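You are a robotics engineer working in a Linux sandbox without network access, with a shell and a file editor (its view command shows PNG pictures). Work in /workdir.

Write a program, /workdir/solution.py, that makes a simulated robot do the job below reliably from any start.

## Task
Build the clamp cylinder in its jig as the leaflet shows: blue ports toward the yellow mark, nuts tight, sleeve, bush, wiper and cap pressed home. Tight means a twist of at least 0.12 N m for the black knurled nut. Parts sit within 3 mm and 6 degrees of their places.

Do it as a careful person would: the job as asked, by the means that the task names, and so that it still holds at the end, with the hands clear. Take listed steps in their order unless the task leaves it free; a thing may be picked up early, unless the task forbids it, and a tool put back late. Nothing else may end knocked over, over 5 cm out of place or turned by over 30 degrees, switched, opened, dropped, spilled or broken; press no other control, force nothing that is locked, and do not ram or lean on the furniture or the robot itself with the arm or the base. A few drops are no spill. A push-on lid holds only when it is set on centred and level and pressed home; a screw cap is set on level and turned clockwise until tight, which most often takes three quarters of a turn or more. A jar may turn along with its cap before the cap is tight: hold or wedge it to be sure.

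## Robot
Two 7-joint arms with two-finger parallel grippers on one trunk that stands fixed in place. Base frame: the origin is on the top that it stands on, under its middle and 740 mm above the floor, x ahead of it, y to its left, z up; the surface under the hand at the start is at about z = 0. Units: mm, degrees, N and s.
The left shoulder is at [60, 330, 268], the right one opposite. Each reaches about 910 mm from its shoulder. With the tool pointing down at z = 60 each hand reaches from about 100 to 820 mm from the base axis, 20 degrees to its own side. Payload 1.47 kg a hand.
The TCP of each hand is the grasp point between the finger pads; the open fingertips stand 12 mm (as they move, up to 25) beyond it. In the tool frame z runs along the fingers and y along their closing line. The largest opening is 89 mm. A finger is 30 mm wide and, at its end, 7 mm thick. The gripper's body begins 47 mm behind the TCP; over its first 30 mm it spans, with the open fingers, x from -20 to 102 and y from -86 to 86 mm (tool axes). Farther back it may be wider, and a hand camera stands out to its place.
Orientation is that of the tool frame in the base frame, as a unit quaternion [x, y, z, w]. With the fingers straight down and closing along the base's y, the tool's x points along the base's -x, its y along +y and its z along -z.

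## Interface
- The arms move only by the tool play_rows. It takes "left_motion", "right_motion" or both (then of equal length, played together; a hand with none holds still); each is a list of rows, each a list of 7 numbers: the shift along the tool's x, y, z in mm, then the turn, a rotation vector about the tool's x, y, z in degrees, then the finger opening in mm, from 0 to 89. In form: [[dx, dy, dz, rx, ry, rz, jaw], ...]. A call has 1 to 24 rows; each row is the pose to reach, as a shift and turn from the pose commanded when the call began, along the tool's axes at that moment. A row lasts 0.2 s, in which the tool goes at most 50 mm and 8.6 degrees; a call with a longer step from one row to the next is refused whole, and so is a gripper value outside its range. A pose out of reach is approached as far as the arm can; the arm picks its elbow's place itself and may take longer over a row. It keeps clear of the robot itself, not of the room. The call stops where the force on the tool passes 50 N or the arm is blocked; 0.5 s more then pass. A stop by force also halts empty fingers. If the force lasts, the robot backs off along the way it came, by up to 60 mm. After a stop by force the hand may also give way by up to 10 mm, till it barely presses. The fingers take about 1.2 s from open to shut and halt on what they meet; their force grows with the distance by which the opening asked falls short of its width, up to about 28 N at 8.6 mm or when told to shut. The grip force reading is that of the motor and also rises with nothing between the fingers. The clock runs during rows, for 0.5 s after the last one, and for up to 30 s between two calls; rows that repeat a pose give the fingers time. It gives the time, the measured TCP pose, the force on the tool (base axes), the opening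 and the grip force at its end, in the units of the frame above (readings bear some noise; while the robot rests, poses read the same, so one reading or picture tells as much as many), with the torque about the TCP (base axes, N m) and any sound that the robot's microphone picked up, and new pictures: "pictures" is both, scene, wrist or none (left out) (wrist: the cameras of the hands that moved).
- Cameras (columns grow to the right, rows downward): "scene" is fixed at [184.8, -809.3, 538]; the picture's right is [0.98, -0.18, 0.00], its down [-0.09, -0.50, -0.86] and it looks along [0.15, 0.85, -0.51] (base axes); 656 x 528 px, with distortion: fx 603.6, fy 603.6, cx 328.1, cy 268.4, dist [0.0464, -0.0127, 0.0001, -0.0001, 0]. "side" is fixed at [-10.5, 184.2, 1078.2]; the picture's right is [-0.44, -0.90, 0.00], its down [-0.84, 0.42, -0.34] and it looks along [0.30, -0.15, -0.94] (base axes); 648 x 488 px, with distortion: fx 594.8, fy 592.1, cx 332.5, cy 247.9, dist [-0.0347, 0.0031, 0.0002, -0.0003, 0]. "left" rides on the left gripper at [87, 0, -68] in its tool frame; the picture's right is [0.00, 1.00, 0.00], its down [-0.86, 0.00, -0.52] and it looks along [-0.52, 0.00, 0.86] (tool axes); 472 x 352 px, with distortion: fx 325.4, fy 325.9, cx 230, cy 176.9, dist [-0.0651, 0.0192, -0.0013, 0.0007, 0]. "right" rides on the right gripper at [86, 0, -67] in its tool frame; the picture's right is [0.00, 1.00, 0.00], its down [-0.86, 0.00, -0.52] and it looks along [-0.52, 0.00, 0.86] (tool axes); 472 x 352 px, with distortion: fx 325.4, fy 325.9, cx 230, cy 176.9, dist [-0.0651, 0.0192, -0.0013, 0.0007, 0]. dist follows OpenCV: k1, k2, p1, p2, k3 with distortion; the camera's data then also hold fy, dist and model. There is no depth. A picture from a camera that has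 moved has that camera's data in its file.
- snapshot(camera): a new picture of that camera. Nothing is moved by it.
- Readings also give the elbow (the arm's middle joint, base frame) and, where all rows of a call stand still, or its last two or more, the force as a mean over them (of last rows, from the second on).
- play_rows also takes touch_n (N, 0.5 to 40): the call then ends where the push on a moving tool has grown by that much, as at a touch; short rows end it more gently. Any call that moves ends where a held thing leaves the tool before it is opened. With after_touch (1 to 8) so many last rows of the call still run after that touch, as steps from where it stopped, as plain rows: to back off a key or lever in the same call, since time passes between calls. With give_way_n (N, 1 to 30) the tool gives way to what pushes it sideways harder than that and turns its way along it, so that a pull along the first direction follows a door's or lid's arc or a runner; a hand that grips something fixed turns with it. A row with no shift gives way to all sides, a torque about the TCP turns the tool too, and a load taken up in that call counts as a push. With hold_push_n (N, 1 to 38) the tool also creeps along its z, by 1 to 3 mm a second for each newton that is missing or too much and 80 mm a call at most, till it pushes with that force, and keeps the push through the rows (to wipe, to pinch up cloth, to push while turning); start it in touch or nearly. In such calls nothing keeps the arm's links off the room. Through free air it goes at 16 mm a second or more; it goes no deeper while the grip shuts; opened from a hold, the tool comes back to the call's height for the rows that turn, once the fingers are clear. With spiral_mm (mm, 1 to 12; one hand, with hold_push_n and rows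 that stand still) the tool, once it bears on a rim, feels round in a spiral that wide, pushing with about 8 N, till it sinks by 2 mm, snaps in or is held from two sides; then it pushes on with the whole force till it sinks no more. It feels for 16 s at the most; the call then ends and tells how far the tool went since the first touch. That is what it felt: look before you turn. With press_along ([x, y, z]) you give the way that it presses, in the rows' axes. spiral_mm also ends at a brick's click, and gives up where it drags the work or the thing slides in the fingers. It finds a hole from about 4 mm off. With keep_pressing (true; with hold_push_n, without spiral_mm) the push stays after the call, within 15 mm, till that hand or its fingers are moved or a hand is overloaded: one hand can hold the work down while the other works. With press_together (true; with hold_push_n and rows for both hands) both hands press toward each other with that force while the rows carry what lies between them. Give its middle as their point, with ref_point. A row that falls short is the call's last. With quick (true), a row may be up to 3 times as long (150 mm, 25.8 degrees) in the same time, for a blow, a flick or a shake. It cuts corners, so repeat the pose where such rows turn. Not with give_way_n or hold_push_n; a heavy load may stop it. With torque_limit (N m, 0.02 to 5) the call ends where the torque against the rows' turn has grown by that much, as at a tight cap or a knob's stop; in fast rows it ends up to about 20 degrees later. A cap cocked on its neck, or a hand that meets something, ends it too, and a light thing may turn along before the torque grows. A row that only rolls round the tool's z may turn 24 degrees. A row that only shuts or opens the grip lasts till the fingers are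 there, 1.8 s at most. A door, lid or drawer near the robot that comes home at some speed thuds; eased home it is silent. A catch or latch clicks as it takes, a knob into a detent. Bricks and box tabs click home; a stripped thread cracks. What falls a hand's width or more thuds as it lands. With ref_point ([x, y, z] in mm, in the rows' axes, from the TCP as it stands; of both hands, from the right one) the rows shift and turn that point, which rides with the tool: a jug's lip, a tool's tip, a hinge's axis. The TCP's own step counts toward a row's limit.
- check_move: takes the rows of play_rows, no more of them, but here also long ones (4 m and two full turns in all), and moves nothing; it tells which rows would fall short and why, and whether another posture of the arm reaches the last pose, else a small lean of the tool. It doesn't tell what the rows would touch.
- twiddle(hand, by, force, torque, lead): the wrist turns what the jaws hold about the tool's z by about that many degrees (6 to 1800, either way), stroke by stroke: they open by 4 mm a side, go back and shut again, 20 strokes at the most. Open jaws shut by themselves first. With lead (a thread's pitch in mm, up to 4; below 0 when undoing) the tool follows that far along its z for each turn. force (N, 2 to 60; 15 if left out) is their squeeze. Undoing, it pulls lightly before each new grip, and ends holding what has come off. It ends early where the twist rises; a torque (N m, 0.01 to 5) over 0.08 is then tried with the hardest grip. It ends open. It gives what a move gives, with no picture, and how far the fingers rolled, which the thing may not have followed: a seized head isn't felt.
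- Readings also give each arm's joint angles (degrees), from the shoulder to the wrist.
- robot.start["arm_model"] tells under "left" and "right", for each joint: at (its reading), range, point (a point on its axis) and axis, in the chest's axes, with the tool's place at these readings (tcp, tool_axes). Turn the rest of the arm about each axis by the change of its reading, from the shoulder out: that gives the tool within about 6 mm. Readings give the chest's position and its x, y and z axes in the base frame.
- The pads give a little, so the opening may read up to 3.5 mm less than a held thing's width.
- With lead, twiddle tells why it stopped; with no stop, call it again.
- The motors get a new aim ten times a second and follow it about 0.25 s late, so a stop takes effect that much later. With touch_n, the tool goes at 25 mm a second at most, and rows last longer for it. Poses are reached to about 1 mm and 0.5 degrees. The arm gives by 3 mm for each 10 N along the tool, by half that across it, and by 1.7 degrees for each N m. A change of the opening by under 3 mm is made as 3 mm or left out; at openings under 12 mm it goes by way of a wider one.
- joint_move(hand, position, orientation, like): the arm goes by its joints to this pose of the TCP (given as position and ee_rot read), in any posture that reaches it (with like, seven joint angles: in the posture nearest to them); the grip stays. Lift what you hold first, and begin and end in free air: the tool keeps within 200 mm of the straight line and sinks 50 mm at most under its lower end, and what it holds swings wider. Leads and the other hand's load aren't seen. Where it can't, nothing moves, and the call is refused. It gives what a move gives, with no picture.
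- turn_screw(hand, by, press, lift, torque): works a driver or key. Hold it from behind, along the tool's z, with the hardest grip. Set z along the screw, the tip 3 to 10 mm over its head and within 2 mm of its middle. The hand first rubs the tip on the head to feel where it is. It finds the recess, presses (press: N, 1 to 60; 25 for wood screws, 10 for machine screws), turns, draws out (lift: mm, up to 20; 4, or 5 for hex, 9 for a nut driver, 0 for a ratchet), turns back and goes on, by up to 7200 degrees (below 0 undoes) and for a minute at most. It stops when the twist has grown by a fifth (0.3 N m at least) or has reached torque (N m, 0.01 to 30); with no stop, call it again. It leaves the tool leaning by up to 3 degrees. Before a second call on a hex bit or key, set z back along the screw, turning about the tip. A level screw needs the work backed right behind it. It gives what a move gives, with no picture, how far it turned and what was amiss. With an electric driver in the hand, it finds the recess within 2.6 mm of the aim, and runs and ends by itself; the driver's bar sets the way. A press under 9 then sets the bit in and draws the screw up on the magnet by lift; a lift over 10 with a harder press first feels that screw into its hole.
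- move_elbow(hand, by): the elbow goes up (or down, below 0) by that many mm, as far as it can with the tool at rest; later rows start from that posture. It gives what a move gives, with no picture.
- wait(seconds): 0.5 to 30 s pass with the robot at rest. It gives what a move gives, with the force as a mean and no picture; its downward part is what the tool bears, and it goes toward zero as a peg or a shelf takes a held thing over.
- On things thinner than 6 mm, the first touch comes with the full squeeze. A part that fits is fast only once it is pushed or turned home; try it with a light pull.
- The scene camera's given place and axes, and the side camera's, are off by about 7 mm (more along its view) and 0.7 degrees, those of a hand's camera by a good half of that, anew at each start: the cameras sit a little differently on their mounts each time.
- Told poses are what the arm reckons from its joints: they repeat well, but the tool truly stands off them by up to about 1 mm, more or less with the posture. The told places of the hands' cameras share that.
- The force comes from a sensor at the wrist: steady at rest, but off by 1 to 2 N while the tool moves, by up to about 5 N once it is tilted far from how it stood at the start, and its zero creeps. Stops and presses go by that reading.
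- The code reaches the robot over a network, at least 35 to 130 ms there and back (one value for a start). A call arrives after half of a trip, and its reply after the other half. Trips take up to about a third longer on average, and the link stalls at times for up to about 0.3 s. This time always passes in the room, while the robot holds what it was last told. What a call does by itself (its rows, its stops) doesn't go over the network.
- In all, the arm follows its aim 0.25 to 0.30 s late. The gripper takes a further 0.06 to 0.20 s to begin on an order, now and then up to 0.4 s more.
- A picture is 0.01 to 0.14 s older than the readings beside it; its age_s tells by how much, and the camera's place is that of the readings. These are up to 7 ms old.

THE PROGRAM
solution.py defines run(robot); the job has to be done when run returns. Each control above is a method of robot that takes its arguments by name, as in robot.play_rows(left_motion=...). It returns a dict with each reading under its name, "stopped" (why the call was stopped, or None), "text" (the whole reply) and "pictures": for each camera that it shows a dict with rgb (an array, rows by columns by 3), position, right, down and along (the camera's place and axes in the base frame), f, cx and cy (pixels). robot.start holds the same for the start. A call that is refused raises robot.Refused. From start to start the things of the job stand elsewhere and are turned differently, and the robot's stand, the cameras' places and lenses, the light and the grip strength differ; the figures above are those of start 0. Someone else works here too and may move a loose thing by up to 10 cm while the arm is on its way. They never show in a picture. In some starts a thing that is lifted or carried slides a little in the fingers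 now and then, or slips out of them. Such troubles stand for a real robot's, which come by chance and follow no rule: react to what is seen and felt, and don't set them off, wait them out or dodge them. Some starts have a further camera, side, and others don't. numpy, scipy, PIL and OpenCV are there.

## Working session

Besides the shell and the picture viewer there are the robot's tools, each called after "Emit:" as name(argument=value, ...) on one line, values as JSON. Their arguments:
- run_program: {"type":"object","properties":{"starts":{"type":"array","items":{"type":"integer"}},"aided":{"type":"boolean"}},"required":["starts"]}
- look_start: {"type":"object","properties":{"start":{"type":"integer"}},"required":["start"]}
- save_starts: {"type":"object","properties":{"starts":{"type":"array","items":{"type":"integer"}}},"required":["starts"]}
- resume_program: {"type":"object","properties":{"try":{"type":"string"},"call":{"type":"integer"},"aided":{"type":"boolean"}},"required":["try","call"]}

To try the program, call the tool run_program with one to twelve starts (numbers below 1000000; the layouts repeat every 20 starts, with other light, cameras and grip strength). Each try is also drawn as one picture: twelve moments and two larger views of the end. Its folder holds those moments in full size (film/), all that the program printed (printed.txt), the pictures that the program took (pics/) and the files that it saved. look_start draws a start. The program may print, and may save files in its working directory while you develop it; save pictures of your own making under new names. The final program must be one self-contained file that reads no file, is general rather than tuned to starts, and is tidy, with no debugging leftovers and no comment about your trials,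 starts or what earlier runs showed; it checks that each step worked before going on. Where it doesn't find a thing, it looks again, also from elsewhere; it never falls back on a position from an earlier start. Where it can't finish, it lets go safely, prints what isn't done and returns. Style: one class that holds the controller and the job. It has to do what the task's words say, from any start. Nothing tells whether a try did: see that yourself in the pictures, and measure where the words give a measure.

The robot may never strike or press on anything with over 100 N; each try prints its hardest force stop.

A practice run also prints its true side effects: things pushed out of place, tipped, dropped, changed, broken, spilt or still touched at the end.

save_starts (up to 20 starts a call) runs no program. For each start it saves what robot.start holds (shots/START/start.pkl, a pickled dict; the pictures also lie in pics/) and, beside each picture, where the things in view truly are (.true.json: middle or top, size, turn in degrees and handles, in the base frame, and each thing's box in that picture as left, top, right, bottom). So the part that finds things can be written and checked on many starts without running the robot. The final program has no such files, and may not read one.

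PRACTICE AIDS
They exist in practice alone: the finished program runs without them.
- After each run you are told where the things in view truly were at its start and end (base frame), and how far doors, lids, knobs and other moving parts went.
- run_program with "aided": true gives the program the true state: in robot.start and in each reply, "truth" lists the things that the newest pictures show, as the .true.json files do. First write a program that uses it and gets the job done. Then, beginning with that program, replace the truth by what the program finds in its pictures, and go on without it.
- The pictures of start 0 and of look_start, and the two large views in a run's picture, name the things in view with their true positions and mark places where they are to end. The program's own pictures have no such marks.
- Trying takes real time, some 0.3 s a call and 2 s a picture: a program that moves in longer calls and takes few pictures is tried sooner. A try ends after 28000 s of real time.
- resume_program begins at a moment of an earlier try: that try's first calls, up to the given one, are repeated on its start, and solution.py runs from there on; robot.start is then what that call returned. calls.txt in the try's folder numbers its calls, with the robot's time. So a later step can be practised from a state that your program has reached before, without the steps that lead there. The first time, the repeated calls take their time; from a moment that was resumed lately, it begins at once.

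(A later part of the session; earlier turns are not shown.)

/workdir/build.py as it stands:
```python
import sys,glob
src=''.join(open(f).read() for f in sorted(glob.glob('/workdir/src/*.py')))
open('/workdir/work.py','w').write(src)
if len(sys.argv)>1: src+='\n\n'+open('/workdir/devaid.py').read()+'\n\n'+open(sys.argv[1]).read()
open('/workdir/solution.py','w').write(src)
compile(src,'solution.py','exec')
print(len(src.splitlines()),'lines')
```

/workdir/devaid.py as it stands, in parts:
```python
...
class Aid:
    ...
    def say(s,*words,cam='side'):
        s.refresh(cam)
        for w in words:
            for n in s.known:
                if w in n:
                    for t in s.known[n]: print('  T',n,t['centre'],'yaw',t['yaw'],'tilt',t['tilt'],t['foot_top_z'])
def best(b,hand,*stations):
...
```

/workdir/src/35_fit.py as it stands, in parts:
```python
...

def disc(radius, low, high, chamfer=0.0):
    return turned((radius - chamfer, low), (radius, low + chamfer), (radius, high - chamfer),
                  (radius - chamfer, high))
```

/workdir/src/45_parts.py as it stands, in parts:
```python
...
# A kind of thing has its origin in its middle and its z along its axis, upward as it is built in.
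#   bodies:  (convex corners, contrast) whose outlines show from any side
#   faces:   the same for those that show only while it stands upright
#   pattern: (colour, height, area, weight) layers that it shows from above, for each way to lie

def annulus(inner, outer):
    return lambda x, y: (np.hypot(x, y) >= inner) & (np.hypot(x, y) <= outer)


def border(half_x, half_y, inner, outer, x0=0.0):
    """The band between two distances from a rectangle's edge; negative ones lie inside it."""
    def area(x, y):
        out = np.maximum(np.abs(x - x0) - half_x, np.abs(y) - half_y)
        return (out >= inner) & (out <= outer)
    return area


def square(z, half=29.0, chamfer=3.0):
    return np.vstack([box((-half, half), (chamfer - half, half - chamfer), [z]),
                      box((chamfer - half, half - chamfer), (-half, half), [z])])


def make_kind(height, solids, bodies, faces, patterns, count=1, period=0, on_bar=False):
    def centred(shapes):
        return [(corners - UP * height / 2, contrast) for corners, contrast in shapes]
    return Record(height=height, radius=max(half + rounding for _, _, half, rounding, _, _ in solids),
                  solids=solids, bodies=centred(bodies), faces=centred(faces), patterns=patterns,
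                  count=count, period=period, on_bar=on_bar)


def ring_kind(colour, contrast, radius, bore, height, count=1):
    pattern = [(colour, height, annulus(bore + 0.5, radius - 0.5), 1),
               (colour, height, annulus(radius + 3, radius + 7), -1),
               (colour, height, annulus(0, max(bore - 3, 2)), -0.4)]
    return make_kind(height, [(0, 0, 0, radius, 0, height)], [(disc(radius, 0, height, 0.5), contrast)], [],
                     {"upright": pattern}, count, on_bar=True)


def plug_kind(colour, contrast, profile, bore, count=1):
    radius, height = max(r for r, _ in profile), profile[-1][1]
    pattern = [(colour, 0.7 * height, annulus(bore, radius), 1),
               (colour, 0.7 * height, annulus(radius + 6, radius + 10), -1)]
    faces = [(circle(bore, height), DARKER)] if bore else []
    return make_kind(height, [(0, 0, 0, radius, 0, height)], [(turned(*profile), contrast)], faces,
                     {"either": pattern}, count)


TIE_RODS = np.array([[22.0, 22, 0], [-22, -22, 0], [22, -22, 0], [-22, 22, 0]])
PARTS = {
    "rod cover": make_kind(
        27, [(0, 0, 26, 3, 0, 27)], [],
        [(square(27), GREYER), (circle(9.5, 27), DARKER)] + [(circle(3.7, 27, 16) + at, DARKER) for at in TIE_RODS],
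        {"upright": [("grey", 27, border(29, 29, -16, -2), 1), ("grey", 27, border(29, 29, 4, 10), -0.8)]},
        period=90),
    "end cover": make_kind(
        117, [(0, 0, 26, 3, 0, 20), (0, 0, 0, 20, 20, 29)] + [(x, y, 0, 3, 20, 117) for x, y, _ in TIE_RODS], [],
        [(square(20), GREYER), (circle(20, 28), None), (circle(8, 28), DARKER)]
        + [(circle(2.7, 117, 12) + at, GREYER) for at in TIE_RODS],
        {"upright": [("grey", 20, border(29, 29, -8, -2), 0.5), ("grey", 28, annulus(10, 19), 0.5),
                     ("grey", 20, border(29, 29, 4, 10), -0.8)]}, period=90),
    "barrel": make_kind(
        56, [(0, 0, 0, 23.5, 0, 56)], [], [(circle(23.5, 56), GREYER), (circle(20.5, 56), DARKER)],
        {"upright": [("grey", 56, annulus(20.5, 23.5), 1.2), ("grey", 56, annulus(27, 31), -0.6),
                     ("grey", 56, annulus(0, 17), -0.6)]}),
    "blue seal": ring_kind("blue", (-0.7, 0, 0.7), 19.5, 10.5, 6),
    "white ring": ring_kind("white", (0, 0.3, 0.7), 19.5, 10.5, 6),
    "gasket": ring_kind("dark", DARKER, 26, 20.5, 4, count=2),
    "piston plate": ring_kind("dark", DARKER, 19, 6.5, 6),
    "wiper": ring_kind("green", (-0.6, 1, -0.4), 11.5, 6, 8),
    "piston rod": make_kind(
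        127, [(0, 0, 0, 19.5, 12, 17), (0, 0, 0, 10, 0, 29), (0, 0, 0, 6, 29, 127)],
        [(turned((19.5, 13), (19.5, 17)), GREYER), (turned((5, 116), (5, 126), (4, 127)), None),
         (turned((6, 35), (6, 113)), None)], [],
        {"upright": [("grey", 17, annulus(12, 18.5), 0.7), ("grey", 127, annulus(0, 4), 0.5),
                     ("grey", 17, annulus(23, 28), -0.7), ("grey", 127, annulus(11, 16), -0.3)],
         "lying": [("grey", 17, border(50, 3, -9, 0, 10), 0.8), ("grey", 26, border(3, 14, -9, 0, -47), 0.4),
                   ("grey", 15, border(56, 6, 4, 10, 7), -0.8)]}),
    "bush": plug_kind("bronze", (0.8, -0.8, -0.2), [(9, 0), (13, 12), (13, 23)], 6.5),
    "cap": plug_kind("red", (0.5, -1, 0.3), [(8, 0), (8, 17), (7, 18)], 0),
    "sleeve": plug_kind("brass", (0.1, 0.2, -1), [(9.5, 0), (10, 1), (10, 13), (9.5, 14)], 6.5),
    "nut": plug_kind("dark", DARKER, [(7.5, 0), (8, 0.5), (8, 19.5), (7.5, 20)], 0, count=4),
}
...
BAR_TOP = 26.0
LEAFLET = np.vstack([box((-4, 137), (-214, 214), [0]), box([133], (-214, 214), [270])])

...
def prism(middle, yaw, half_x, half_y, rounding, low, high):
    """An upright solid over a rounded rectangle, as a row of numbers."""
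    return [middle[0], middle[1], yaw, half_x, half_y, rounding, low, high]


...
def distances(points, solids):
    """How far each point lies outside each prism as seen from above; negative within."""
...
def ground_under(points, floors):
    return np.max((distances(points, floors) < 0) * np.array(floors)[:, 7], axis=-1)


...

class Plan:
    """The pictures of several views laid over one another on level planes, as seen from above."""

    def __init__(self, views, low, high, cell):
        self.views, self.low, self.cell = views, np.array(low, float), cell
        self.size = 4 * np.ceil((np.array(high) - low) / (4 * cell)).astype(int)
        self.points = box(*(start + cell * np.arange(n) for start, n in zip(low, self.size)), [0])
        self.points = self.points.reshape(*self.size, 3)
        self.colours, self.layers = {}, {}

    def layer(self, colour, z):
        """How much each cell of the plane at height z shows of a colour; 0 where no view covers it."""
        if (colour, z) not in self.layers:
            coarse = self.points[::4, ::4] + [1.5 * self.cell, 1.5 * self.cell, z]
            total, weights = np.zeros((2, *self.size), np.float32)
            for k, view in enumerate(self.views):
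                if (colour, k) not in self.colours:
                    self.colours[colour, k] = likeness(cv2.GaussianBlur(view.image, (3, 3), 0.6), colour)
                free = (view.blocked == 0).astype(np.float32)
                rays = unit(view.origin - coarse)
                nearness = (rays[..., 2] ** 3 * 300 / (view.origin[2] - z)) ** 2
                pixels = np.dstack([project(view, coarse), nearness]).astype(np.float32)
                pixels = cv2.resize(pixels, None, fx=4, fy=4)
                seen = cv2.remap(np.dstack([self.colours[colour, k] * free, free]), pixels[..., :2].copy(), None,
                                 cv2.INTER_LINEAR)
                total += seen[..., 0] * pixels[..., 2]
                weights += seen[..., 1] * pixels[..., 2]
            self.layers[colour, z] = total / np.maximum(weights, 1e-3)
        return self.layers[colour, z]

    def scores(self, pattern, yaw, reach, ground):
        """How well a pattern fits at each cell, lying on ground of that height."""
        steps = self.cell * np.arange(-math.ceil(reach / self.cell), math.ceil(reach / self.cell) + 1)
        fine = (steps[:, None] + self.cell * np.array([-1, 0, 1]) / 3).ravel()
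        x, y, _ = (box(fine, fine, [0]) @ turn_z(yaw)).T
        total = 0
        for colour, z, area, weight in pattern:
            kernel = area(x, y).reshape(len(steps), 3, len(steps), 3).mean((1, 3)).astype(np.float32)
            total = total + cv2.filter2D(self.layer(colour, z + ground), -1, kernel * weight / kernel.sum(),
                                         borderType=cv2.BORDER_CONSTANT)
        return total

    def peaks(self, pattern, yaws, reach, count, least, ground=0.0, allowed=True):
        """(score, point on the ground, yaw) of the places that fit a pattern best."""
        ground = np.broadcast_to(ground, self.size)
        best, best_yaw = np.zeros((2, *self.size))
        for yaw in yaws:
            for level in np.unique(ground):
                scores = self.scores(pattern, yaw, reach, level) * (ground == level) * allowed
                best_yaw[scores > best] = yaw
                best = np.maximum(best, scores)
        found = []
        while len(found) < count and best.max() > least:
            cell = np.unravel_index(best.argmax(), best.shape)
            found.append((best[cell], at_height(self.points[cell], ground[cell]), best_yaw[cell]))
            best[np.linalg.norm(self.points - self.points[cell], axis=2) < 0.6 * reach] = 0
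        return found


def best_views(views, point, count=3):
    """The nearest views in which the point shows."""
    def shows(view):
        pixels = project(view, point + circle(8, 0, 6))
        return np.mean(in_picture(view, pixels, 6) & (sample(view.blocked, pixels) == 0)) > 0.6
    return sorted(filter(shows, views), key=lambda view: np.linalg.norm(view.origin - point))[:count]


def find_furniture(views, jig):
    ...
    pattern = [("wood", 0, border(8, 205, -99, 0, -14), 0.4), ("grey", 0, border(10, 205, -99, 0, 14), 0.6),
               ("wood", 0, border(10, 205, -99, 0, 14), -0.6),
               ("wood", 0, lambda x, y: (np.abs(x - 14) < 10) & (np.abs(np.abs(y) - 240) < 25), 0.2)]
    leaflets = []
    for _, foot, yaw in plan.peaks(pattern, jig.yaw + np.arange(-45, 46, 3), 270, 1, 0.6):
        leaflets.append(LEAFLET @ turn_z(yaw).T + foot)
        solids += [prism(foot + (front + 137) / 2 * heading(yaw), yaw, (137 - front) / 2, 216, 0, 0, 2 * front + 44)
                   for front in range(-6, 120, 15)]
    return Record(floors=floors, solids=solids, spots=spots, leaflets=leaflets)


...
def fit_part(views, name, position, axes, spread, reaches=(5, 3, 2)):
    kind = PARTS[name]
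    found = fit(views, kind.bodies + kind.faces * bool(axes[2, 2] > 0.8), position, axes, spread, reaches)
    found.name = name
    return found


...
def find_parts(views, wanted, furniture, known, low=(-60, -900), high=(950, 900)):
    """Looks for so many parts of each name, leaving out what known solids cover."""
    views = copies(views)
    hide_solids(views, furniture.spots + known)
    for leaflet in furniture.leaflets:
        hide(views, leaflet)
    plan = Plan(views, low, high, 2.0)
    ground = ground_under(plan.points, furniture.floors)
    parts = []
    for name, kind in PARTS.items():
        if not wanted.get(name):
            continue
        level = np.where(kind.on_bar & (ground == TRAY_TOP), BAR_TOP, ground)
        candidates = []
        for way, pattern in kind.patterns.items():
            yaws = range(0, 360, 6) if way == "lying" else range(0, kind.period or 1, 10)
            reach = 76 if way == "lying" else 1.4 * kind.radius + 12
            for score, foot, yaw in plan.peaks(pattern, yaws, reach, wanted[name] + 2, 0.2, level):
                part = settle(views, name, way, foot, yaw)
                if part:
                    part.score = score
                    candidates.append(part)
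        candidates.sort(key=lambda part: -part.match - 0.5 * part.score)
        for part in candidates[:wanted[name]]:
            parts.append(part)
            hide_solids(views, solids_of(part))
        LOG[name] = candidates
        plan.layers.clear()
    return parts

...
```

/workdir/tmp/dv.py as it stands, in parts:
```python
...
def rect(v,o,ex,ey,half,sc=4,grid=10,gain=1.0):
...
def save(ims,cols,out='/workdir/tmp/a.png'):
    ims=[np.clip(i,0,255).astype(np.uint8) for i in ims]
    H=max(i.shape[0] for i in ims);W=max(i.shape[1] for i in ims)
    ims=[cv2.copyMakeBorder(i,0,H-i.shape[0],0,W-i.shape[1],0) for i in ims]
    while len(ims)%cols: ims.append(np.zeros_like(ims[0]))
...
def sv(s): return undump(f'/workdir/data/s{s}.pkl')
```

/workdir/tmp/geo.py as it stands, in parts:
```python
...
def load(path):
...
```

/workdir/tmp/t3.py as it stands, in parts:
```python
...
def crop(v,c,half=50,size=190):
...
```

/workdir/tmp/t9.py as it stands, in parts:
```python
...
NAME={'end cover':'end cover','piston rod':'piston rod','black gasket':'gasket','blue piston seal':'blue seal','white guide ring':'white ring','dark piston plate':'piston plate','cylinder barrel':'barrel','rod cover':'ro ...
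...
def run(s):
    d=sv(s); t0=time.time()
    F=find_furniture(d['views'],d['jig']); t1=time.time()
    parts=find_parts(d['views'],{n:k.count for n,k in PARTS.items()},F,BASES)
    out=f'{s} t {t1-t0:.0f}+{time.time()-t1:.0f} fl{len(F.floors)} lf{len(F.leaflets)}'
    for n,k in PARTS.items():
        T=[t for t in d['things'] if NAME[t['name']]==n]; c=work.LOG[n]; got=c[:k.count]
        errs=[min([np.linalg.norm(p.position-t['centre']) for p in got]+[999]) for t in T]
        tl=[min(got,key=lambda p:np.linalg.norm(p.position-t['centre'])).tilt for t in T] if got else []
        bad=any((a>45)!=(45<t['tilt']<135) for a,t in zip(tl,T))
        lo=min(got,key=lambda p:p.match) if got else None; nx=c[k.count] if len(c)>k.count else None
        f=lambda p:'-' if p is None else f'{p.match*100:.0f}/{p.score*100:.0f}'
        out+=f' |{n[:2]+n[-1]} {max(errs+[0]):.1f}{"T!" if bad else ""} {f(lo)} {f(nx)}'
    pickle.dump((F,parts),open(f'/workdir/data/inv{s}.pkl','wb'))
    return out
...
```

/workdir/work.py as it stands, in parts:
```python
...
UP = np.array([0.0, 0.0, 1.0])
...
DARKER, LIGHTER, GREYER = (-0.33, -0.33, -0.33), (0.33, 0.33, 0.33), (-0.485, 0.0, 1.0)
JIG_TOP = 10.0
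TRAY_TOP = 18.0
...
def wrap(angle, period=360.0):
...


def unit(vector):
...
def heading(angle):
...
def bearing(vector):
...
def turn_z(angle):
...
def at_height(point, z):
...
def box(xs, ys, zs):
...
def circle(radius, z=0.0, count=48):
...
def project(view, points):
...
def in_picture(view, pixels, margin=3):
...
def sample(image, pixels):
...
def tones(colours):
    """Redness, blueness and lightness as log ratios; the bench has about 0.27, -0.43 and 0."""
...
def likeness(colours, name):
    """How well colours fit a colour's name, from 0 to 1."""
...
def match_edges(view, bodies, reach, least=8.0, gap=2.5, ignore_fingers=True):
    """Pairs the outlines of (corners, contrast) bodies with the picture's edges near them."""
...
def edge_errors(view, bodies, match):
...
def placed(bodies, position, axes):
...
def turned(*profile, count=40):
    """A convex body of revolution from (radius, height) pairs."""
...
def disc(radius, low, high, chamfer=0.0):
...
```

View /workdir/tmp/a.png

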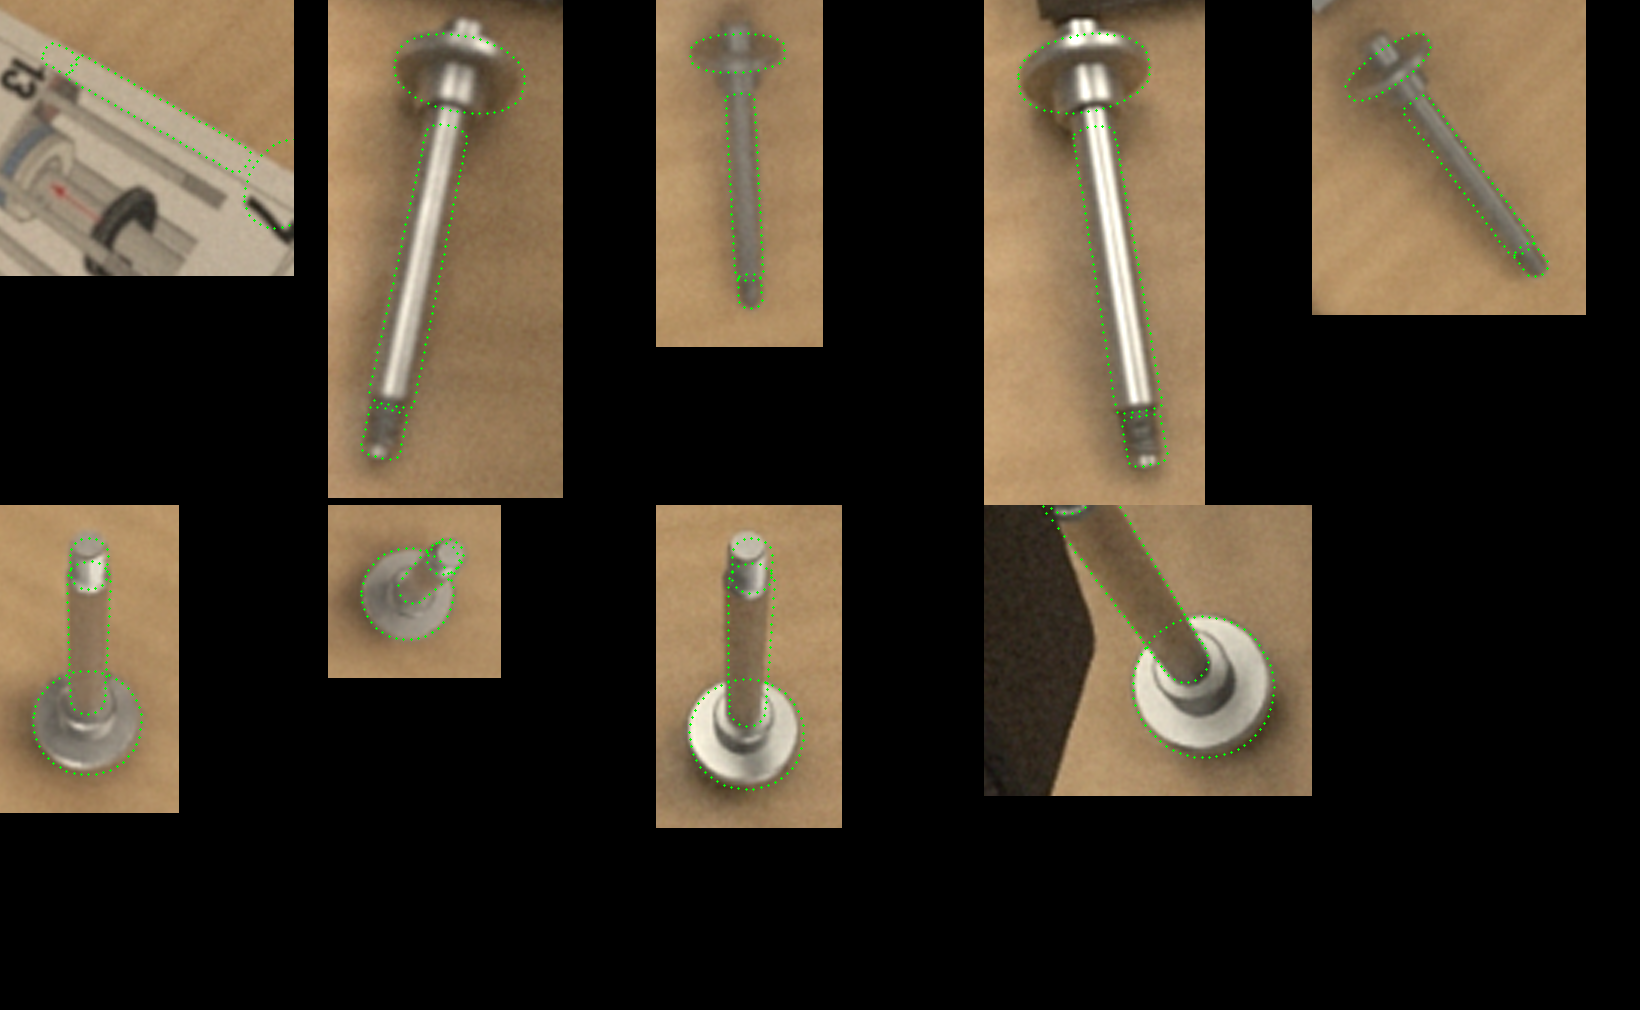

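```bash
cd /workdir && python3 - <<'E'
p='/workdir/src/45_parts.py'; s=open(p).read()
s=s.replace('''#   bodies:  (convex corners, contrast) whose outlines show from any side
#   faces:   the same for those that show only while it stands upright
''','''#   solids:  upright prisms (x, y, half width, rounding, low, high) that hold it
#   upright: (convex corners, contrast) of the outlines that it shows while it stands upright
#   tipped:  the same for any other way to lie
''')
s=s.replace("def make_kind(height, solids, bodies, faces,","def make_kind(height, solids, upright, tipped,").replace("bodies=centred(bodies), faces=centred(faces)","upright=centred(upright), tipped=centred(tipped)")
s=s.replace('''    return make_kind(height, [(0, 0, 0, radius, 0, height)], [(disc(radius, 0, height, 0.5), contrast)], [],
                     {"upright": pattern}, count, on_bar=True)''','''    body = [(disc(radius, 0, height, 0.5), contrast)]
    return make_kind(height, [(0, 0, 0, radius, 0, height)], body, body, {"upright": pattern}, count, on_bar=True)''')
s=s.replace('''    faces = [(circle(bore, height), DARKER)] if bore else []
    return make_kind(height, [(0, 0, 0, radius, 0, height)], [(turned(*profile), contrast)], faces,
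                     {"either": pattern}, count)''','''    body, hole = [(turned(*profile), contrast)], [(circle(bore, height), DARKER)] if bore else []
    return make_kind(height, [(0, 0, 0, radius, 0, height)], body + hole, body, {"either": pattern}, count)''')
a=s.index('PARTS = {'); b=s.index('    "blue seal": ring_kind')
s=s[:a]+'''PARTS = {
    "end cover": make_kind(
        117, [(0, 0, 26, 3, 0, 20), (0, 0, 0, 20, 20, 29)] + [(x, y, 0, 3, 20, 117) for x, y, _ in TIE_RODS],
        [(square(20), GREYER), (circle(20, 28), None), (circle(8, 28), DARKER)]
        + [(circle(2.7, 117, 12) + at, GREYER) for at in TIE_RODS], [],
        {"upright": [("grey", 20, border(29, 29, -8, -2), 0.5), ("grey", 28, annulus(10, 19), 0.5),
                     ("grey", 20, border(29, 29, 4, 10), -0.8)]}, period=90),
    "rod cover": make_kind(
        27, [(0, 0, 26, 3, 0, 27)],
        [(square(27), GREYER), (circle(9.5, 27), DARKER)]
        + [(circle(3.7, 27, 16) + at, DARKER) for at in TIE_RODS], [],
        {"upright": [("grey", 27, border(29, 29, -16, -2), 1), ("grey", 27, border(29, 29, 4, 10), -0.8)]},
        period=90),
    "barrel": make_kind(
        56, [(0, 0, 0, 23.5, 0, 56)], [(circle(23.5, 56), GREYER), (circle(20.5, 56), DARKER)], [],
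        {"upright": [("grey", 56, annulus(20.5, 23.5), 1.2), ("grey", 56, annulus(27, 31), -0.6),
                     ("grey", 56, annulus(0, 17), -0.6)]}),
'''+s[b:]
s=s.replace('''        [(turned((19.5, 13), (19.5, 17)), GREYER), (turned((5, 116), (5, 126), (4, 127)), None),
         (turned((6, 35), (6, 113)), None)], [],''','''        [(circle(19, 17), GREYER), (circle(4.5, 127), GREYER)],
        [(turned((19, 13), (19, 17)), None), (turned((5, 116), (5, 126), (4, 127)), None),
         (turned((6, 35), (6, 113)), None)],''')
s=s.replace("kind.bodies + kind.faces * bool(axes[2, 2] > 0.8)","kind.upright if axes[2, 2] > 0.8 else kind.tipped")
s=s.replace("LEAFLET = np.vstack([box((-4, 137), (-214, 214), [0]), box([133], (-214, 214), [270])])","LEAFLET = np.vstack([box((-6, 150), (-228, 228), [0]), box((115, 150), (-228, 228), [280])])")
# per-cell ground
a=s.index('class Plan:'); b=s.index('def best_views')
s=s[:a]+'''class Plan:
    """Several views laid over one another, as seen from above at some height over the ground."""

    def __init__(self, views, low, high, cell, floors=None):
        self.views, self.cell = views, cell
        self.size = 4 * np.ceil((np.array(high) - low) / (4 * cell)).astype(int)
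        self.points = box(*(start + cell * np.arange(n) for start, n in zip(low, self.size)), [0])
        self.points = self.points.reshape(*self.size, 3)
        self.shades, self.layers = {}, {}
        if floors:
            self.points[..., 2] = ground_under(self.points, floors)

    def layer(self, colour, z):
        """How much of a colour each cell shows at that height; 0 where no view covers it."""
        if (colour, z) not in self.layers:
            coarse = cv2.resize(self.points, None, fx=0.25, fy=0.25) + UP * z
            total = np.zeros((*self.size, 2), np.float32)
            for k, view in enumerate(self.views):
                pixels = project(view, coarse)
                rows, columns = np.nonzero(in_picture(view, pixels, 0))
                if len(rows) == 0:
                    continue
                if (colour, k) not in self.shades:
                    self.shades[colour, k] = likeness(cv2.GaussianBlur(view.image, (3, 3), 0.6), colour)
                cells = np.s_[rows.min():rows.max() + 1, columns.min():columns.max() + 1]
                weight = (unit(view.origin - coarse[cells])[..., 2] ** 3 * 300 / (view.origin[2] - z)) ** 2
                pixels, weight = (cv2.resize(a.astype(np.float32), None, fx=4, fy=4) for a in (pixels[cells], weight))
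                free = (view.blocked == 0).astype(np.float32)
                seen = cv2.remap(cv2.merge([self.shades[colour, k] * free, free]), pixels, None, cv2.INTER_LINEAR)
                total[tuple(slice(4 * c.start, 4 * c.stop) for c in cells)] += seen * weight[..., None]
            self.layers[colour, z] = total[..., 0] / np.maximum(total[..., 1], 1e-3)
        return self.layers[colour, z]

    def scores(self, pattern, yaw, reach):
        """How well a pattern, which spreads that far, fits at each cell."""
        steps = self.cell * np.arange(-math.ceil(reach / self.cell), math.ceil(reach / self.cell) + 1)
        fine = (steps[:, None] + self.cell * np.array([-0.25, 0.25])).ravel()
        along = heading(yaw)
        x, y = along[0] * fine[:, None] + along[1] * fine, along[0] * fine - along[1] * fine[:, None]
        kernels = {}
        for colour, z, area, weight in pattern:
            kernel = area(x, y).reshape(len(steps), 2, len(steps), 2).mean((1, 3), np.float32)
            kernels[colour, z] = kernels.get((colour, z), 0) + kernel * weight / kernel.sum()
        return sum(cv2.filter2D(self.layer(*key), -1, kernel, borderType=cv2.BORDER_CONSTANT)
                   for key, kernel in kernels.items())

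    def peaks(self, pattern, yaws, reach, count, least):
        """(score, point on the ground, yaw) of the places that fit a pattern best."""
        best, best_yaw = np.zeros((2, *self.size), np.float32)
        for yaw in yaws:
            scores = self.scores(pattern, yaw, reach)
            best_yaw[scores > best] = yaw
            best = np.maximum(best, scores)
        found = []
        while len(found) < count and best.max() > least:
            row, column = np.unravel_index(best.argmax(), best.shape)
            found.append((best[row, column], self.points[row, column], float(best_yaw[row, column])))
            cv2.circle(best, (int(column), int(row)), round(0.6 * reach / self.cell), 0, -1)
        return found


'''+s[b:]
s=s.replace('''    plan = Plan(views, low, high, 2.0)
    ground = ground_under(plan.points, furniture.floors)
''','''    plan = Plan(views, low, high, 2.0, furniture.floors)
''').replace('''        level = np.where(kind.on_bar & (ground == TRAY_TOP), BAR_TOP, ground)
''','').replace("wanted[name] + 2, 0.2, level)","wanted[name] + 2, 0.3)")
s=s.replace('''    pattern = [(colour, height, annulus(bore + 0.5, radius - 0.5), 1),
               (colour, height, annulus(radius + 3, radius + 7), -1),
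               (colour, height, annulus(0, max(bore - 3, 2)), -0.4)]''','''    pattern = [(colour, height + 6, annulus(bore + 0.5, radius - 0.5), 1),
               (colour, height + 6, annulus(radius + 3, radius + 7), -1),
               (colour, height + 6, annulus(0, max(bore - 3, 2)), -0.4)]''')
s=s.replace('''    kind = PARTS[name]
    upright = (foot''','''    kind = PARTS[name]
    if kind.on_bar and foot[2] == TRAY_TOP:
        foot = at_height(foot, BAR_TOP)
    upright = (foot''')
s=s.replace('''                    part.score = score
''','''                    on_label = name == "sleeve" and distances(foot, [furniture.label])[0] < 3
                    part.score = score - 0.6 * on_label
''')
s=s.replace("return Record(floors=floors, solids=solids, spots=spots, leaflets=leaflets)",'''label = prism(jig.middle - 59.5 * heading(jig.yaw), jig.yaw, 11, 35, 0, JIG_TOP, JIG_TOP)
    return Record(floors=floors, solids=solids, spots=spots, leaflets=leaflets, label=label)''')
s=s.replace('''("grey", 17, border(50, 3, -9, 0, 10), 0.8), ("grey", 26, border(3, 14, -9, 0, -47), 0.4),
                   ("grey", 15, border(56, 6, 4, 10, 7), -0.8)''','''("grey", 17, border(50, 3, -9, 0, 10), 0.8), ("grey", 17, border(3, 14, -9, 0, -47), 0.4),
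                   ("grey", 17, border(56, 6, 4, 10, 7), -0.8)''')
open(p,'w').write(s)
E
python3 build.py; cd tmp; cat > t11.py <<'E'
from t9 import *
res={}
for s in range(20,40):
    d=sv(s); F,parts=pickle.load(open(f'/workdir/data/inv{s}.pkl','rb'))
    for v in d['close']:
        t=v.tag; n=NAME[t['name']]; k=PARTS[n]
        p=min([p for p in parts if p.name==n],key=lambda p:np.linalg.norm(p.position-t['centre']))
        if np.linalg.norm(p.position-t['centre'])>8: continue
        up=p.tilt<20
        f=fit_part([v],n,at_height(p.position,t['centre'][2] if not up else t['foot_top_z'][0]+k.height/2),p.axes,(3,3,0,0,0,3))
        B=placed(k.upright if up else k.tipped,f.position,f.axes); offs=[]
        for b in B[:4]:
            m=match_edges(v,[b],2); e=edge_errors(v,[b],m); offs.append(-np.median(e)*np.linalg.norm(v.origin-b[0].mean(0))/v.focal[0] if len(e) else np.nan)
        res.setdefault((n,up),[]).append([f.match,*(f.position-t['centre'])[:2],*offs])
for k,r in res.items():
    r=np.array(r); print(k,len(r),'match',r[:,0].min().round(2),np.median(r[:,0]).round(2),'err rms',r[:,1:3].std(0),'max',abs(r[:,1:3]).max().round(1),'grow',np.nanmedian(r[:,3:],0))
E
python3 t11.py
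```

```text
993 lines
('blue seal', True) 20 match 0.88 0.92 err rms [0.53 0.42] max 1.4 grow [-0.19]
('gasket', True) 40 match 0.91 0.94 err rms [0.48 0.47] max 1.2 grow [0.01]
('piston plate', True) 20 match 0.58 0.88 err rms [0.55 0.53] max 1.2 grow [-0.32]
('white ring', True) 20 match 0.53 0.68 err rms [0.68 0.45] max 1.4 grow [-0.34]
('piston rod', False) 2 match 0.33 0.38 err rms [0.08 0.76] max 1.4 grow [ 0.   -0.35 -0.18]
('end cover', True) 20 match 0.56 0.64 err rms [0.64 0.55] max 1.7 grow [-0.05 -0.11  0.71 -0.62]
('barrel', True) 20 match 0.56 0.75 err rms [0.46 0.45] max 1.5 grow [0.02 0.37]
('bush', True) 19 match 0.74 0.89 err rms [0.61 0.39] max 2.0 grow [-0.16  0.05]
('cap', True) 17 match 0.57 0.86 err rms [0.59 0.41] max 1.3 grow [-0.3]
('rod cover', True) 20 match 0.81 0.95 err rms [0.55 0.47] max 1.9 grow [ 0.14 -0.31 -0.15 -0.14]
('wiper', True) 19 match 0.51 0.6 err rms [0.46 0.63] max 2.1 grow [-0.32]
('nut', False) 59 match 0.56 0.75 err rms [0.58 0.59] max 1.9 grow [-0.22]
('sleeve', True) 18 match 0.6 0.78 err rms [0.5  0.48] max 1.2 grow [0.19 0.38]
('piston rod', True) 17 match 0.56 0.67 err rms [0.63 0.5 ] max 1.8 grow [-0.29 -0.28]
('cap', False) 2 match 0.62 0.62 err rms [0.44 0.63] max 1.2 grow [-0.25]
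```

```bash
cd /workdir && python3 - <<'E'
p='/workdir/src/45_parts.py'; s=open(p).read()
s=s.replace("(circle(8, 28), DARKER)","(circle(8.7, 28), DARKER)").replace("circle(2.7, 117, 12)","circle(2.2, 117, 12)").replace("circle(9.5, 27)","circle(9.2, 27)")
s=s.replace("(circle(20.5, 56), DARKER)","(circle(20.8, 56), DARKER)").replace("[(circle(19, 17), GREYER), (circle(4.5, 127), GREYER)]","[(circle(18.8, 17), GREYER), (circle(4.2, 127), GREYER)]")
s=s.replace("def ring_kind(colour, contrast, radius, bore, height, count=1):","def ring_kind(colour, contrast, radius, bore, profile, count=1):\n    height = profile[-1][1]")
s=s.replace("body = [(disc(radius, 0, height, 0.5), contrast)]","body = [(turned(*profile), contrast)]")
s=s.replace('19.5, 10.5, 6),\n    "white','19.5, 10.5, [(19, 0), (19.4, 3), (19, 6)]),\n    "white').replace('(0, 0.3, 0.7), 19.5, 10.5, 6)','(0, 0.3, 0.7), 19.5, 10.5, [(19.4, 6)])')
s=s.replace("26, 20.5, 4, count=2","26, 20.5, [(25.8, 0), (26, 2), (25.8, 4)], count=2").replace("19, 6.5, 6)","19, 6.5, [(18.6, 0), (18.6, 6)])").replace("11.5, 6, 8)","11.5, 6, [(9, 0), (11.4, 4.5), (11.4, 6.5), (10, 8)])")
s=s.replace("[(9.5, 0), (10, 1), (10, 13), (9.5, 14)], 6.5","[(9.7, 0), (10.1, 1), (10.1, 13), (9.7, 14)], 6.8").replace("[(8, 0), (8, 17), (7, 18)]","[(7.8, 0), (7.8, 17), (6.8, 18)]").replace("[(7.5, 0), (8, 0.5), (8, 19.5), (7.5, 20)]","[(7.2, 0), (7.8, 0.7), (7.8, 19.3), (7.2, 20)]")
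open(p,'w').write(s)
p='/workdir/src/35_fit.py'; s=open(p).read()
s=s[:s.index('def disc(')]
open(p,'w').write(s)
E
python3 build.py; cd tmp; OMP_NUM_THREADS=1 python3 t9.py; python3 t11.py
```

```text
989 lines
20 t 1+5 fl3 lf1 |enr 0.7 76/95 53/94 |ror 0.5 84/98 19/61 |bal 1.7 84/105 10/55 |bll 1.1 88/98 - |whg 0.6 93/91 - |gat 0.6 88/60 - |pie 1.6 82/70 - |wir 1.3 87/91 - |pid 1.2 78/93 21/82 |buh 1.3 78/79 24/40 |cap 0.8 59/74 - |sle 1.4 55/96 65/12 |nut 1.5 68/63 -
21 t 1+5 fl3 lf1 |enr 2.4 72/96 41/95 |ror 1.4 77/96 16/55 |bal 1.1 76/89 - |bll 1.3 96/98 - |whg 0.5 83/90 48/43 |gat 1.8 90/82 - |pie 2.4 81/78 - |wir 0.3 78/91 - |pid 1.5 82/102 26/75 |buh 0.4 80/97 15/42 |cap 0.6 80/79 - |sle 1.8 78/83 64/12 |nut 0.9 84/80 -
22 t 1+5 fl3 lf1 |enr 1.0 70/92 51/98 |ror 0.4 95/98 24/64 |bal 1.0 77/96 24/30 |bll 2.0 95/99 - |whg 1.2 94/90 - |gat 1.2 95/89 - |pie 1.7 70/59 - |wir 1.3 93/95 - |pid 1.1 62/92 31/81 |buh 1.1 87/96 - |cap 1.7 83/74 - |sle 2.3 66/75 61/13 |nut 1.2 82/68 -
23 t 1+5 fl3 lf1 |enr 1.1 70/93 48/94 |ror 2.0 84/96 33/60 |bal 1.0 75/101 7/36 |bll 1.2 94/98 - |whg 1.9 89/96 43/53 |gat 1.8 91/83 - |pie 1.4 87/84 - |wir 1.0 92/94 - |pid 1.6 64/100 19/81 |buh 0.8 90/93 24/34 |cap 0.9 89/84 - |sle 0.7 74/86 64/12 |nut 0.8 77/84 -
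24 t 1+5 fl3 lf1 |enr 0.9 74/92 48/97 |ror 1.6 93/96 28/63 |bal 1.5 70/93 - |bll 2.8 93/99 - |whg 1.2 89/96 - |gat 2.5 95/86 - |pie 2.3 93/78 - |wir 1.6 91/94 - |pid 1.4 83/103 18/71 |buh 1.0 94/97 26/41 |cap 1.1 85/81 - |sle 2.0 63/86 50/10 |nut 1.3 78/74 -
25 t 1+5 fl3 lf1 |enr 0.4 77/93 52/95 |ror 0.5 95/96 12/67 |bal 0.8 93/97 21/50 |bll 2.7 89/100 - |whg 0.4 89/92 43/58 |gat 1.5 91/85 - |pie 1.3 94/56 - |wir 1.1 94/97 - |pid 2.8 78/106 39/98 |buh 1.0 86/97 23/45 |cap 0.8 79/76 - |sle 2.6 72/92 62/12 |nut 1.6 70/89 -
26 t 1+5 fl3 lf1 |enr 1.1 69/92 48/98 |ror 0.6 87/99 21/57 |bal 1.0 82/93 11/49 |bll 2.0 94/99 - |whg 0.9 92/90 40/38 |gat 1.7 95/91 - |pie 0.9 86/89 - |wir 1.9 78/86 - |pid 1.6 77/102 34/83 |buh 1.0 89/89 23/37 |cap 0.8 81/51 - |sle 0.9 80/83 52/12 |nut 2.3 70/86 -
27 t 1+5 fl3 lf1 |enr 0.3 63/93 49/96 |ror 0.1 91/97 20/61 |bal 0.5 77/92 13/60 |bll 1.3 89/99 - |whg 0.8 92/92 - |gat 0.7 94/84 - |pie 0.7 89/64 - |wir 0.7 91/90 - |pid 1.5 69/102 27/92 |buh 1.2 86/97 23/49 |cap 1.2 74/71 - |sle 0.7 81/88 70/12 |nut 1.1 76/68 -
28 t 1+5 fl3 lf1 |enr 1.3 62/90 50/94 |ror 1.0 97/96 28/62 |bal 0.5 63/101 18/49 |bll 3.0 89/99 - |whg 0.7 91/91 41/52 |gat 1.9 94/84 - |pie 1.3 94/66 - |wir 1.3 88/94 - |pid 2.7 76/99 29/81 |buh 2.1 89/81 23/44 |cap 1.5 69/81 - |sle 1.5 68/85 63/11 |nut 1.9 78/86 -
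29 t 1+5 fl3 lf1 |enr 0.5 64/93 31/93 |ror 0.7 90/96 15/57 |bal 1.3 84/102 14/42 |bll 1.3 94/97 - |whg 1.2 88/92 - |gat 1.2 92/80 - |pie 0.7 87/65 - |wir 1.5 84/80 - |pid 0.8 74/100 32/81 |buh 1.1 93/97 18/41 |cap 1.0 84/80 - |sle 0.9 46/68 55/11 |nut 1.5 81/86 -
30 t 1+5 fl3 lf1 |enr 2.5 63/93 43/95 |ror 0.4 81/96 15/61 |bal 1.1 68/99 11/56 |bll 1.1 94/98 - |whg 1.0 86/93 49/49 |gat 1.5 90/79 - |pie 1.9 89/79 - |wir 2.3 91/92 - |pid 1.4 68/102 17/67 |buh 1.6 89/98 13/36 |cap 1.3 77/81 - |sle 0.6 78/85 52/11 |nut 2.8 84/86 -
31 t 1+5 fl3 lf1 |enr 1.2 67/91 44/94 |ror 0.9 88/95 22/57 |bal 2.8 89/106 11/42 |bll 2.5 94/98 - |whg 0.8 95/93 - |gat 0.8 94/89 - |pie 0.9 94/86 - |wir 0.9 94/97 - |pid 2.3 59/96 36/78 |buh 1.0 79/96 26/33 |cap 0.9 83/82 - |sle 1.3 84/85 64/11 |nut 1.1 75/79 -
32 t 1+5 fl3 lf1 |enr 1.6 57/91 55/92 |ror 1.0 95/94 20/55 |bal 1.2 89/102 17/51 |bll 3.7 89/98 - |whg 2.8 86/92 46/51 |gat 2.0 92/91 - |pie 2.4 63/84 - |wir 0.8 94/96 - |pid 0.6 62/102 30/83 |buh 0.6 69/96 - |cap 1.7 65/80 - |sle 1.4 63/90 51/10 |nut 2.3 56/84 -
33 t 1+5 fl3 lf1 |enr 1.2 83/96 29/92 |ror 0.6 91/96 20/61 |bal 0.3 94/106 11/33 |bll 2.3 93/98 - |whg 1.9 82/92 - |gat 2.0 91/89 - |pie 1.8 93/67 - |wir 2.0 94/95 - |pid 1.4 71/101 14/69 |buh 1.4 84/97 23/35 |cap 1.3 89/86 - |sle 2.1 82/81 60/12 |nut 1.9 89/81 -
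34 t 1+5 fl3 lf1 |enr 2.1 63/92 48/93 |ror 0.5 98/97 27/63 |bal 1.3 77/94 15/37 |bll 2.1 94/99 - |whg 1.3 90/88 - |gat 2.3 93/92 - |pie 2.4 88/90 - |wir 1.3 94/94 - |pid 2.8 71/101 32/82 |buh 1.7 93/96 - |cap 1.1 92/83 - |sle 0.3 76/85 61/12 |nut 1.4 59/68 -
35 t 1+5 fl3 lf1 |enr 2.7 66/92 45/95 |ror 1.6 83/97 19/60 |bal 2.1 90/102 11/44 |bll 0.7 94/98 - |whg 1.3 92/95 45/51 |gat 1.0 93/84 - |pie 4.8 87/79 - |wir 1.7 91/97 - |pid 1.5 84/105 24/81 |buh 0.5 91/97 22/39 |cap 1.3 88/84 - |sle 1.2 85/90 56/12 |nut 1.6 84/80 -
36 t 1+5 fl3 lf1 |enr 1.7 55/93 44/95 |ror 0.2 94/97 29/59 |bal 2.5 72/100 9/35 |bll 1.9 96/98 - |whg 0.8 94/96 42/33 |gat 1.1 92/88 - |pie 1.6 81/77 - |wir 1.2 94/94 - |pid 1.5 60/102 29/87 |buh 1.0 94/97 27/43 |cap 1.0 93/68 - |sle 1.2 78/90 63/11 |nut 0.9 88/80 -
37 t 1+5 fl3 lf1 |enr 5.0 57/92 35/95 |ror 0.8 62/96 20/60 |bal 1.2 66/98 19/48 |bll 2.6 89/98 - |whg 3.2 88/93 - |gat 2.0 70/85 - |pie 0.8 67/68 - |wir 1.9 64/82 - |pid 0.9 74/106 29/87 |buh 2.5 79/85 23/33 |cap 3.8 79/80 - |sle 2.8 66/94 45/9 |nut 4.5 58/80 -
38 t 1+5 fl3 lf1 |enr 1.1 77/93 49/92 |ror 1.5 92/96 14/56 |bal 1.2 73/95 14/48 |bll 3.9 89/100 - |whg 0.9 85/87 36/39 |gat 2.0 93/89 - |pie 1.5 91/75 - |wir 1.7 91/96 - |pid 0.6 81/98 29/82 |buh 0.2 92/87 20/44 |cap 1.8 94/70 - |sle 0.8 80/82 55/12 |nut 1.9 91/75 -
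39 t 1+5 fl3 lf1 |enr 2.7 67/89 54/94 |ror 0.7 97/97 28/59 |bal 1.4 90/102 19/47 |bll 4.1 89/98 - |whg 0.4 86/92 - |gat 0.9 92/89 - |pie 1.4 93/86 - |wir 0.9 91/94 - |pid 3.6 82/105 19/57 |buh 0.7 71/60 - |cap 1.1 83/90 - |sle 1.6 92/76 57/13 |nut 1.3 90/70 -
('blue seal', True) 20 match 0.9 0.92 err rms [0.51 0.43] max 1.2 grow [0.07]
('gasket', True) 40 match 0.9 0.94 err rms [0.48 0.48] max 1.2 grow [0.02]
('piston plate', True) 20 match 0.67 0.9 err rms [0.51 0.52] max 1.1 grow [-0.18]
('white ring', True) 20 match 0.72 0.81 err rms [0.57 0.62] max 1.5 grow [0.03]
('piston rod', False) 2 match 0.31 0.38 err rms [0.16 0.73] max 1.4 grow [ 0.03 -0.36 -0.19]
('end cover', True) 20 match 0.66 0.73 err rms [0.61 0.51] max 1.6 grow [-0.05 -0.1   0.2  -0.16]
('barrel', True) 20 match 0.76 0.85 err rms [0.43 0.45] max 1.5 grow [0.03 0.23]
('bush', True) 19 match 0.74 0.89 err rms [0.61 0.39] max 2.0 grow [-0.16  0.05]
('cap', True) 17 match 0.62 0.86 err rms [0.58 0.47] max 1.3 grow [-0.13]
('rod cover', True) 20 match 0.88 0.95 err rms [0.54 0.47] max 1.9 grow [ 0.14 -0.02 -0.14 -0.15]
('wiper', True) 19 match 0.69 0.79 err rms [0.4  0.55] max 1.4 grow [0.05]
('nut', False) 59 match 0.61 0.85 err rms [0.5  0.56] max 1.9 grow [-0.11]
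('sleeve', True) 19 match 0.58 0.85 err rms [0.47 0.45] max 1.1 grow [0.12 0.12]
('piston rod', True) 18 match 0.59 0.74 err rms [0.66 0.45] max 1.9 grow [-0.26 -0.18]
('sleeve', False) 1 match 0.47 0.47 err rms [0. 0.] max 0.8 grow [0.03]
('cap', False) 2 match 0.62 0.63 err rms [0.07 0.7 ] max 1.1 grow [-0.14]
```

```bash
cd /workdir && python3 - <<'E'
p='/workdir/src/45_parts.py'; s=open(p).read()
s=s.replace('''("grey", 20, border(29, 29, 4, 10), -0.8)]}, period=90),''','''("grey", 20, border(29, 29, 4, 10), -0.8), ("shadow", 27, at_tie_rods, -0.5)]}, period=90),''')
s=s.replace('''("grey", 27, border(29, 29, -16, -2), 1), ("grey", 27, border(29, 29, 4, 10), -0.8)]},
        period=90),''','''("grey", 27, border(29, 29, -16, -2), 0.8), ("grey", 27, border(29, 29, 4, 10), -0.8),
                     ("shadow", 27, at_tie_rods, 0.4)]}, period=90),''')
s=s.replace('''def square(z,''','''def at_tie_rods(x, y):
    return np.hypot(np.abs(x) - 22, np.abs(y) - 22) < 3


def square(z,''')
s=s.replace("range(0, kind.period or 1, 10)","range(0, kind.period or 1, 6)")
open(p,'w').write(s)
E
python3 build.py; cd tmp; OMP_NUM_THREADS=1 python3 t9.py | cut -d'|' -f1-3 | paste - -; cat > t12.py <<'E'
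from t9 import *
from t3 import crop
rows=[];ims=[]
for s in range(20,40):
    d=sv(s); F,parts=pickle.load(open(f'/workdir/data/inv{s}.pkl','rb'))
    for n,z in(('end cover',10),('rod cover',18)):
        p=[p for p in parts if p.name==n][0]; t=[t for t in d['things'] if t['name']==n][0]
        for q in range(4):
            a=bearing(p.axes[:,0])+90*q; o=at_height(p.position,z)+29*heading(a); true=abs(wrap(a-t['yaw']+90))<30
            for v in d['views']+d['close']:
                pts=o+box((-5,-2.5,0,2.5,5),(0,),(-5,-2.5,0,2.5,5))@turn_z(a+90).T; px=project(v,pts)
                if not (in_picture(v,px)&(sample(v.blocked,px)==0)).all(): continue
                dist=np.linalg.norm(v.origin-o); face=(v.origin-o)@heading(a)/dist*v.focal[0]/dist
                if face<0.1: continue
                r,b,l=tones(sample(v.image,px)); rows.append((true,face,np.percentile(b-r,80),s))
                if true and face>0.6 and len(ims)<12: ims.append(rect(v,o,heading(a+90),UP,(32,15),4,gain=1.6))
rows=np.array(rows)
for lo,hi in((.1,.2),(.2,.3),(.3,.4),(.4,.6),(.6,3)):
    m=(rows[:,1]>=lo)&(rows[:,1]<hi)
    print(lo,hi,'port',np.percentile(rows[m&(rows[:,0]==1),2],(0,10,50)),'plain',np.percentile(rows[m&(rows[:,0]==0),2],(50,95,100)),m.sum())
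for s in(33,39):
    d=sv(s); F,parts=pickle.load(open(f'/workdir/data/inv{s}.pkl','rb')); p=[p for p in parts if p.name=='cap'][0]
    for v in best_views(d['views']+d['close'],p.position,6): ims.append(crop(v,p.position,18,120)*1.2)
save(ims,6)
E
python3 t12.py
```

```text
993 lines
20 t 1+6 fl3 lf1 |enr 0.7 76/93 50/90 |ror 0.5 85/93 10/52 	21 t 1+6 fl3 lf1 |enr 2.3 71/95 18/88 |ror 1.4 76/107 10/43 
22 t 1+6 fl3 lf1 |enr 1.0 70/87 51/93 |ror 0.4 94/95 24/45 	23 t 1+6 fl3 lf1 |enr 1.1 70/88 43/89 |ror 2.0 84/99 31/48 
24 t 1+6 fl3 lf1 |enr 0.9 74/90 28/90 |ror 1.6 93/97 28/44 	25 t 1+6 fl3 lf1 |enr 0.4 78/90 52/87 |ror 0.5 95/102 18/46 
26 t 1+6 fl3 lf1 |enr 1.1 68/88 47/93 |ror 0.5 85/98 21/42 	27 t 1+6 fl3 lf1 |enr 0.2 62/91 50/92 |ror 0.2 90/93 34/43 
28 t 1+6 fl3 lf1 |enr 1.3 61/87 50/89 |ror 0.9 97/106 26/44 	29 t 1+6 fl3 lf1 |enr 0.5 63/89 18/87 |ror 0.7 89/103 16/48 
30 t 1+6 fl3 lf1 |enr 2.6 63/89 19/88 |ror 0.4 81/97 19/52 	31 t 1+6 fl3 lf1 |enr 1.2 66/86 19/88 |ror 0.9 89/97 34/44 
32 t 1+6 fl3 lf1 |enr 0.8 52/89 23/86 |ror 1.0 95/103 15/49 	33 t 1+6 fl3 lf1 |enr 1.2 84/94 25/87 |ror 0.6 93/103 20/42 
34 t 1+6 fl3 lf1 |enr 2.1 62/87 27/88 |ror 0.5 98/102 27/43 	35 t 1+6 fl3 lf1 |enr 3.0 62/88 38/89 |ror 1.6 84/102 18/45 
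36 t 1+6 fl3 lf1 |enr 1.7 55/89 18/89 |ror 1.0 85/102 21/47 	37 t 1+6 fl3 lf1 |enr 5.0 57/85 36/89 |ror 0.8 62/98 20/43 
38 t 1+6 fl3 lf1 |enr 1.1 77/87 50/86 |ror 1.5 91/97 34/42 	39 t 1+6 fl3 lf1 |enr 2.7 68/85 53/89 |ror 0.7 97/99 27/43 
0.1 0.2 port [-0.54 -0.18 -0.1 ] plain [-0.42 -0.26 -0.2 ] 153
0.2 0.3 port [-0.1  -0.05  0.04] plain [-0.48 -0.37 -0.28] 166
0.3 0.4 port [-0.09  0.03  0.24] plain [-0.5  -0.39 -0.37] 138
0.4 0.6 port [0.11 0.23 0.42] plain [-0.52 -0.38 -0.35] 201
0.6 3 port [0.28 0.34 0.57] plain [-0.52 -0.45 -0.43] 51
```

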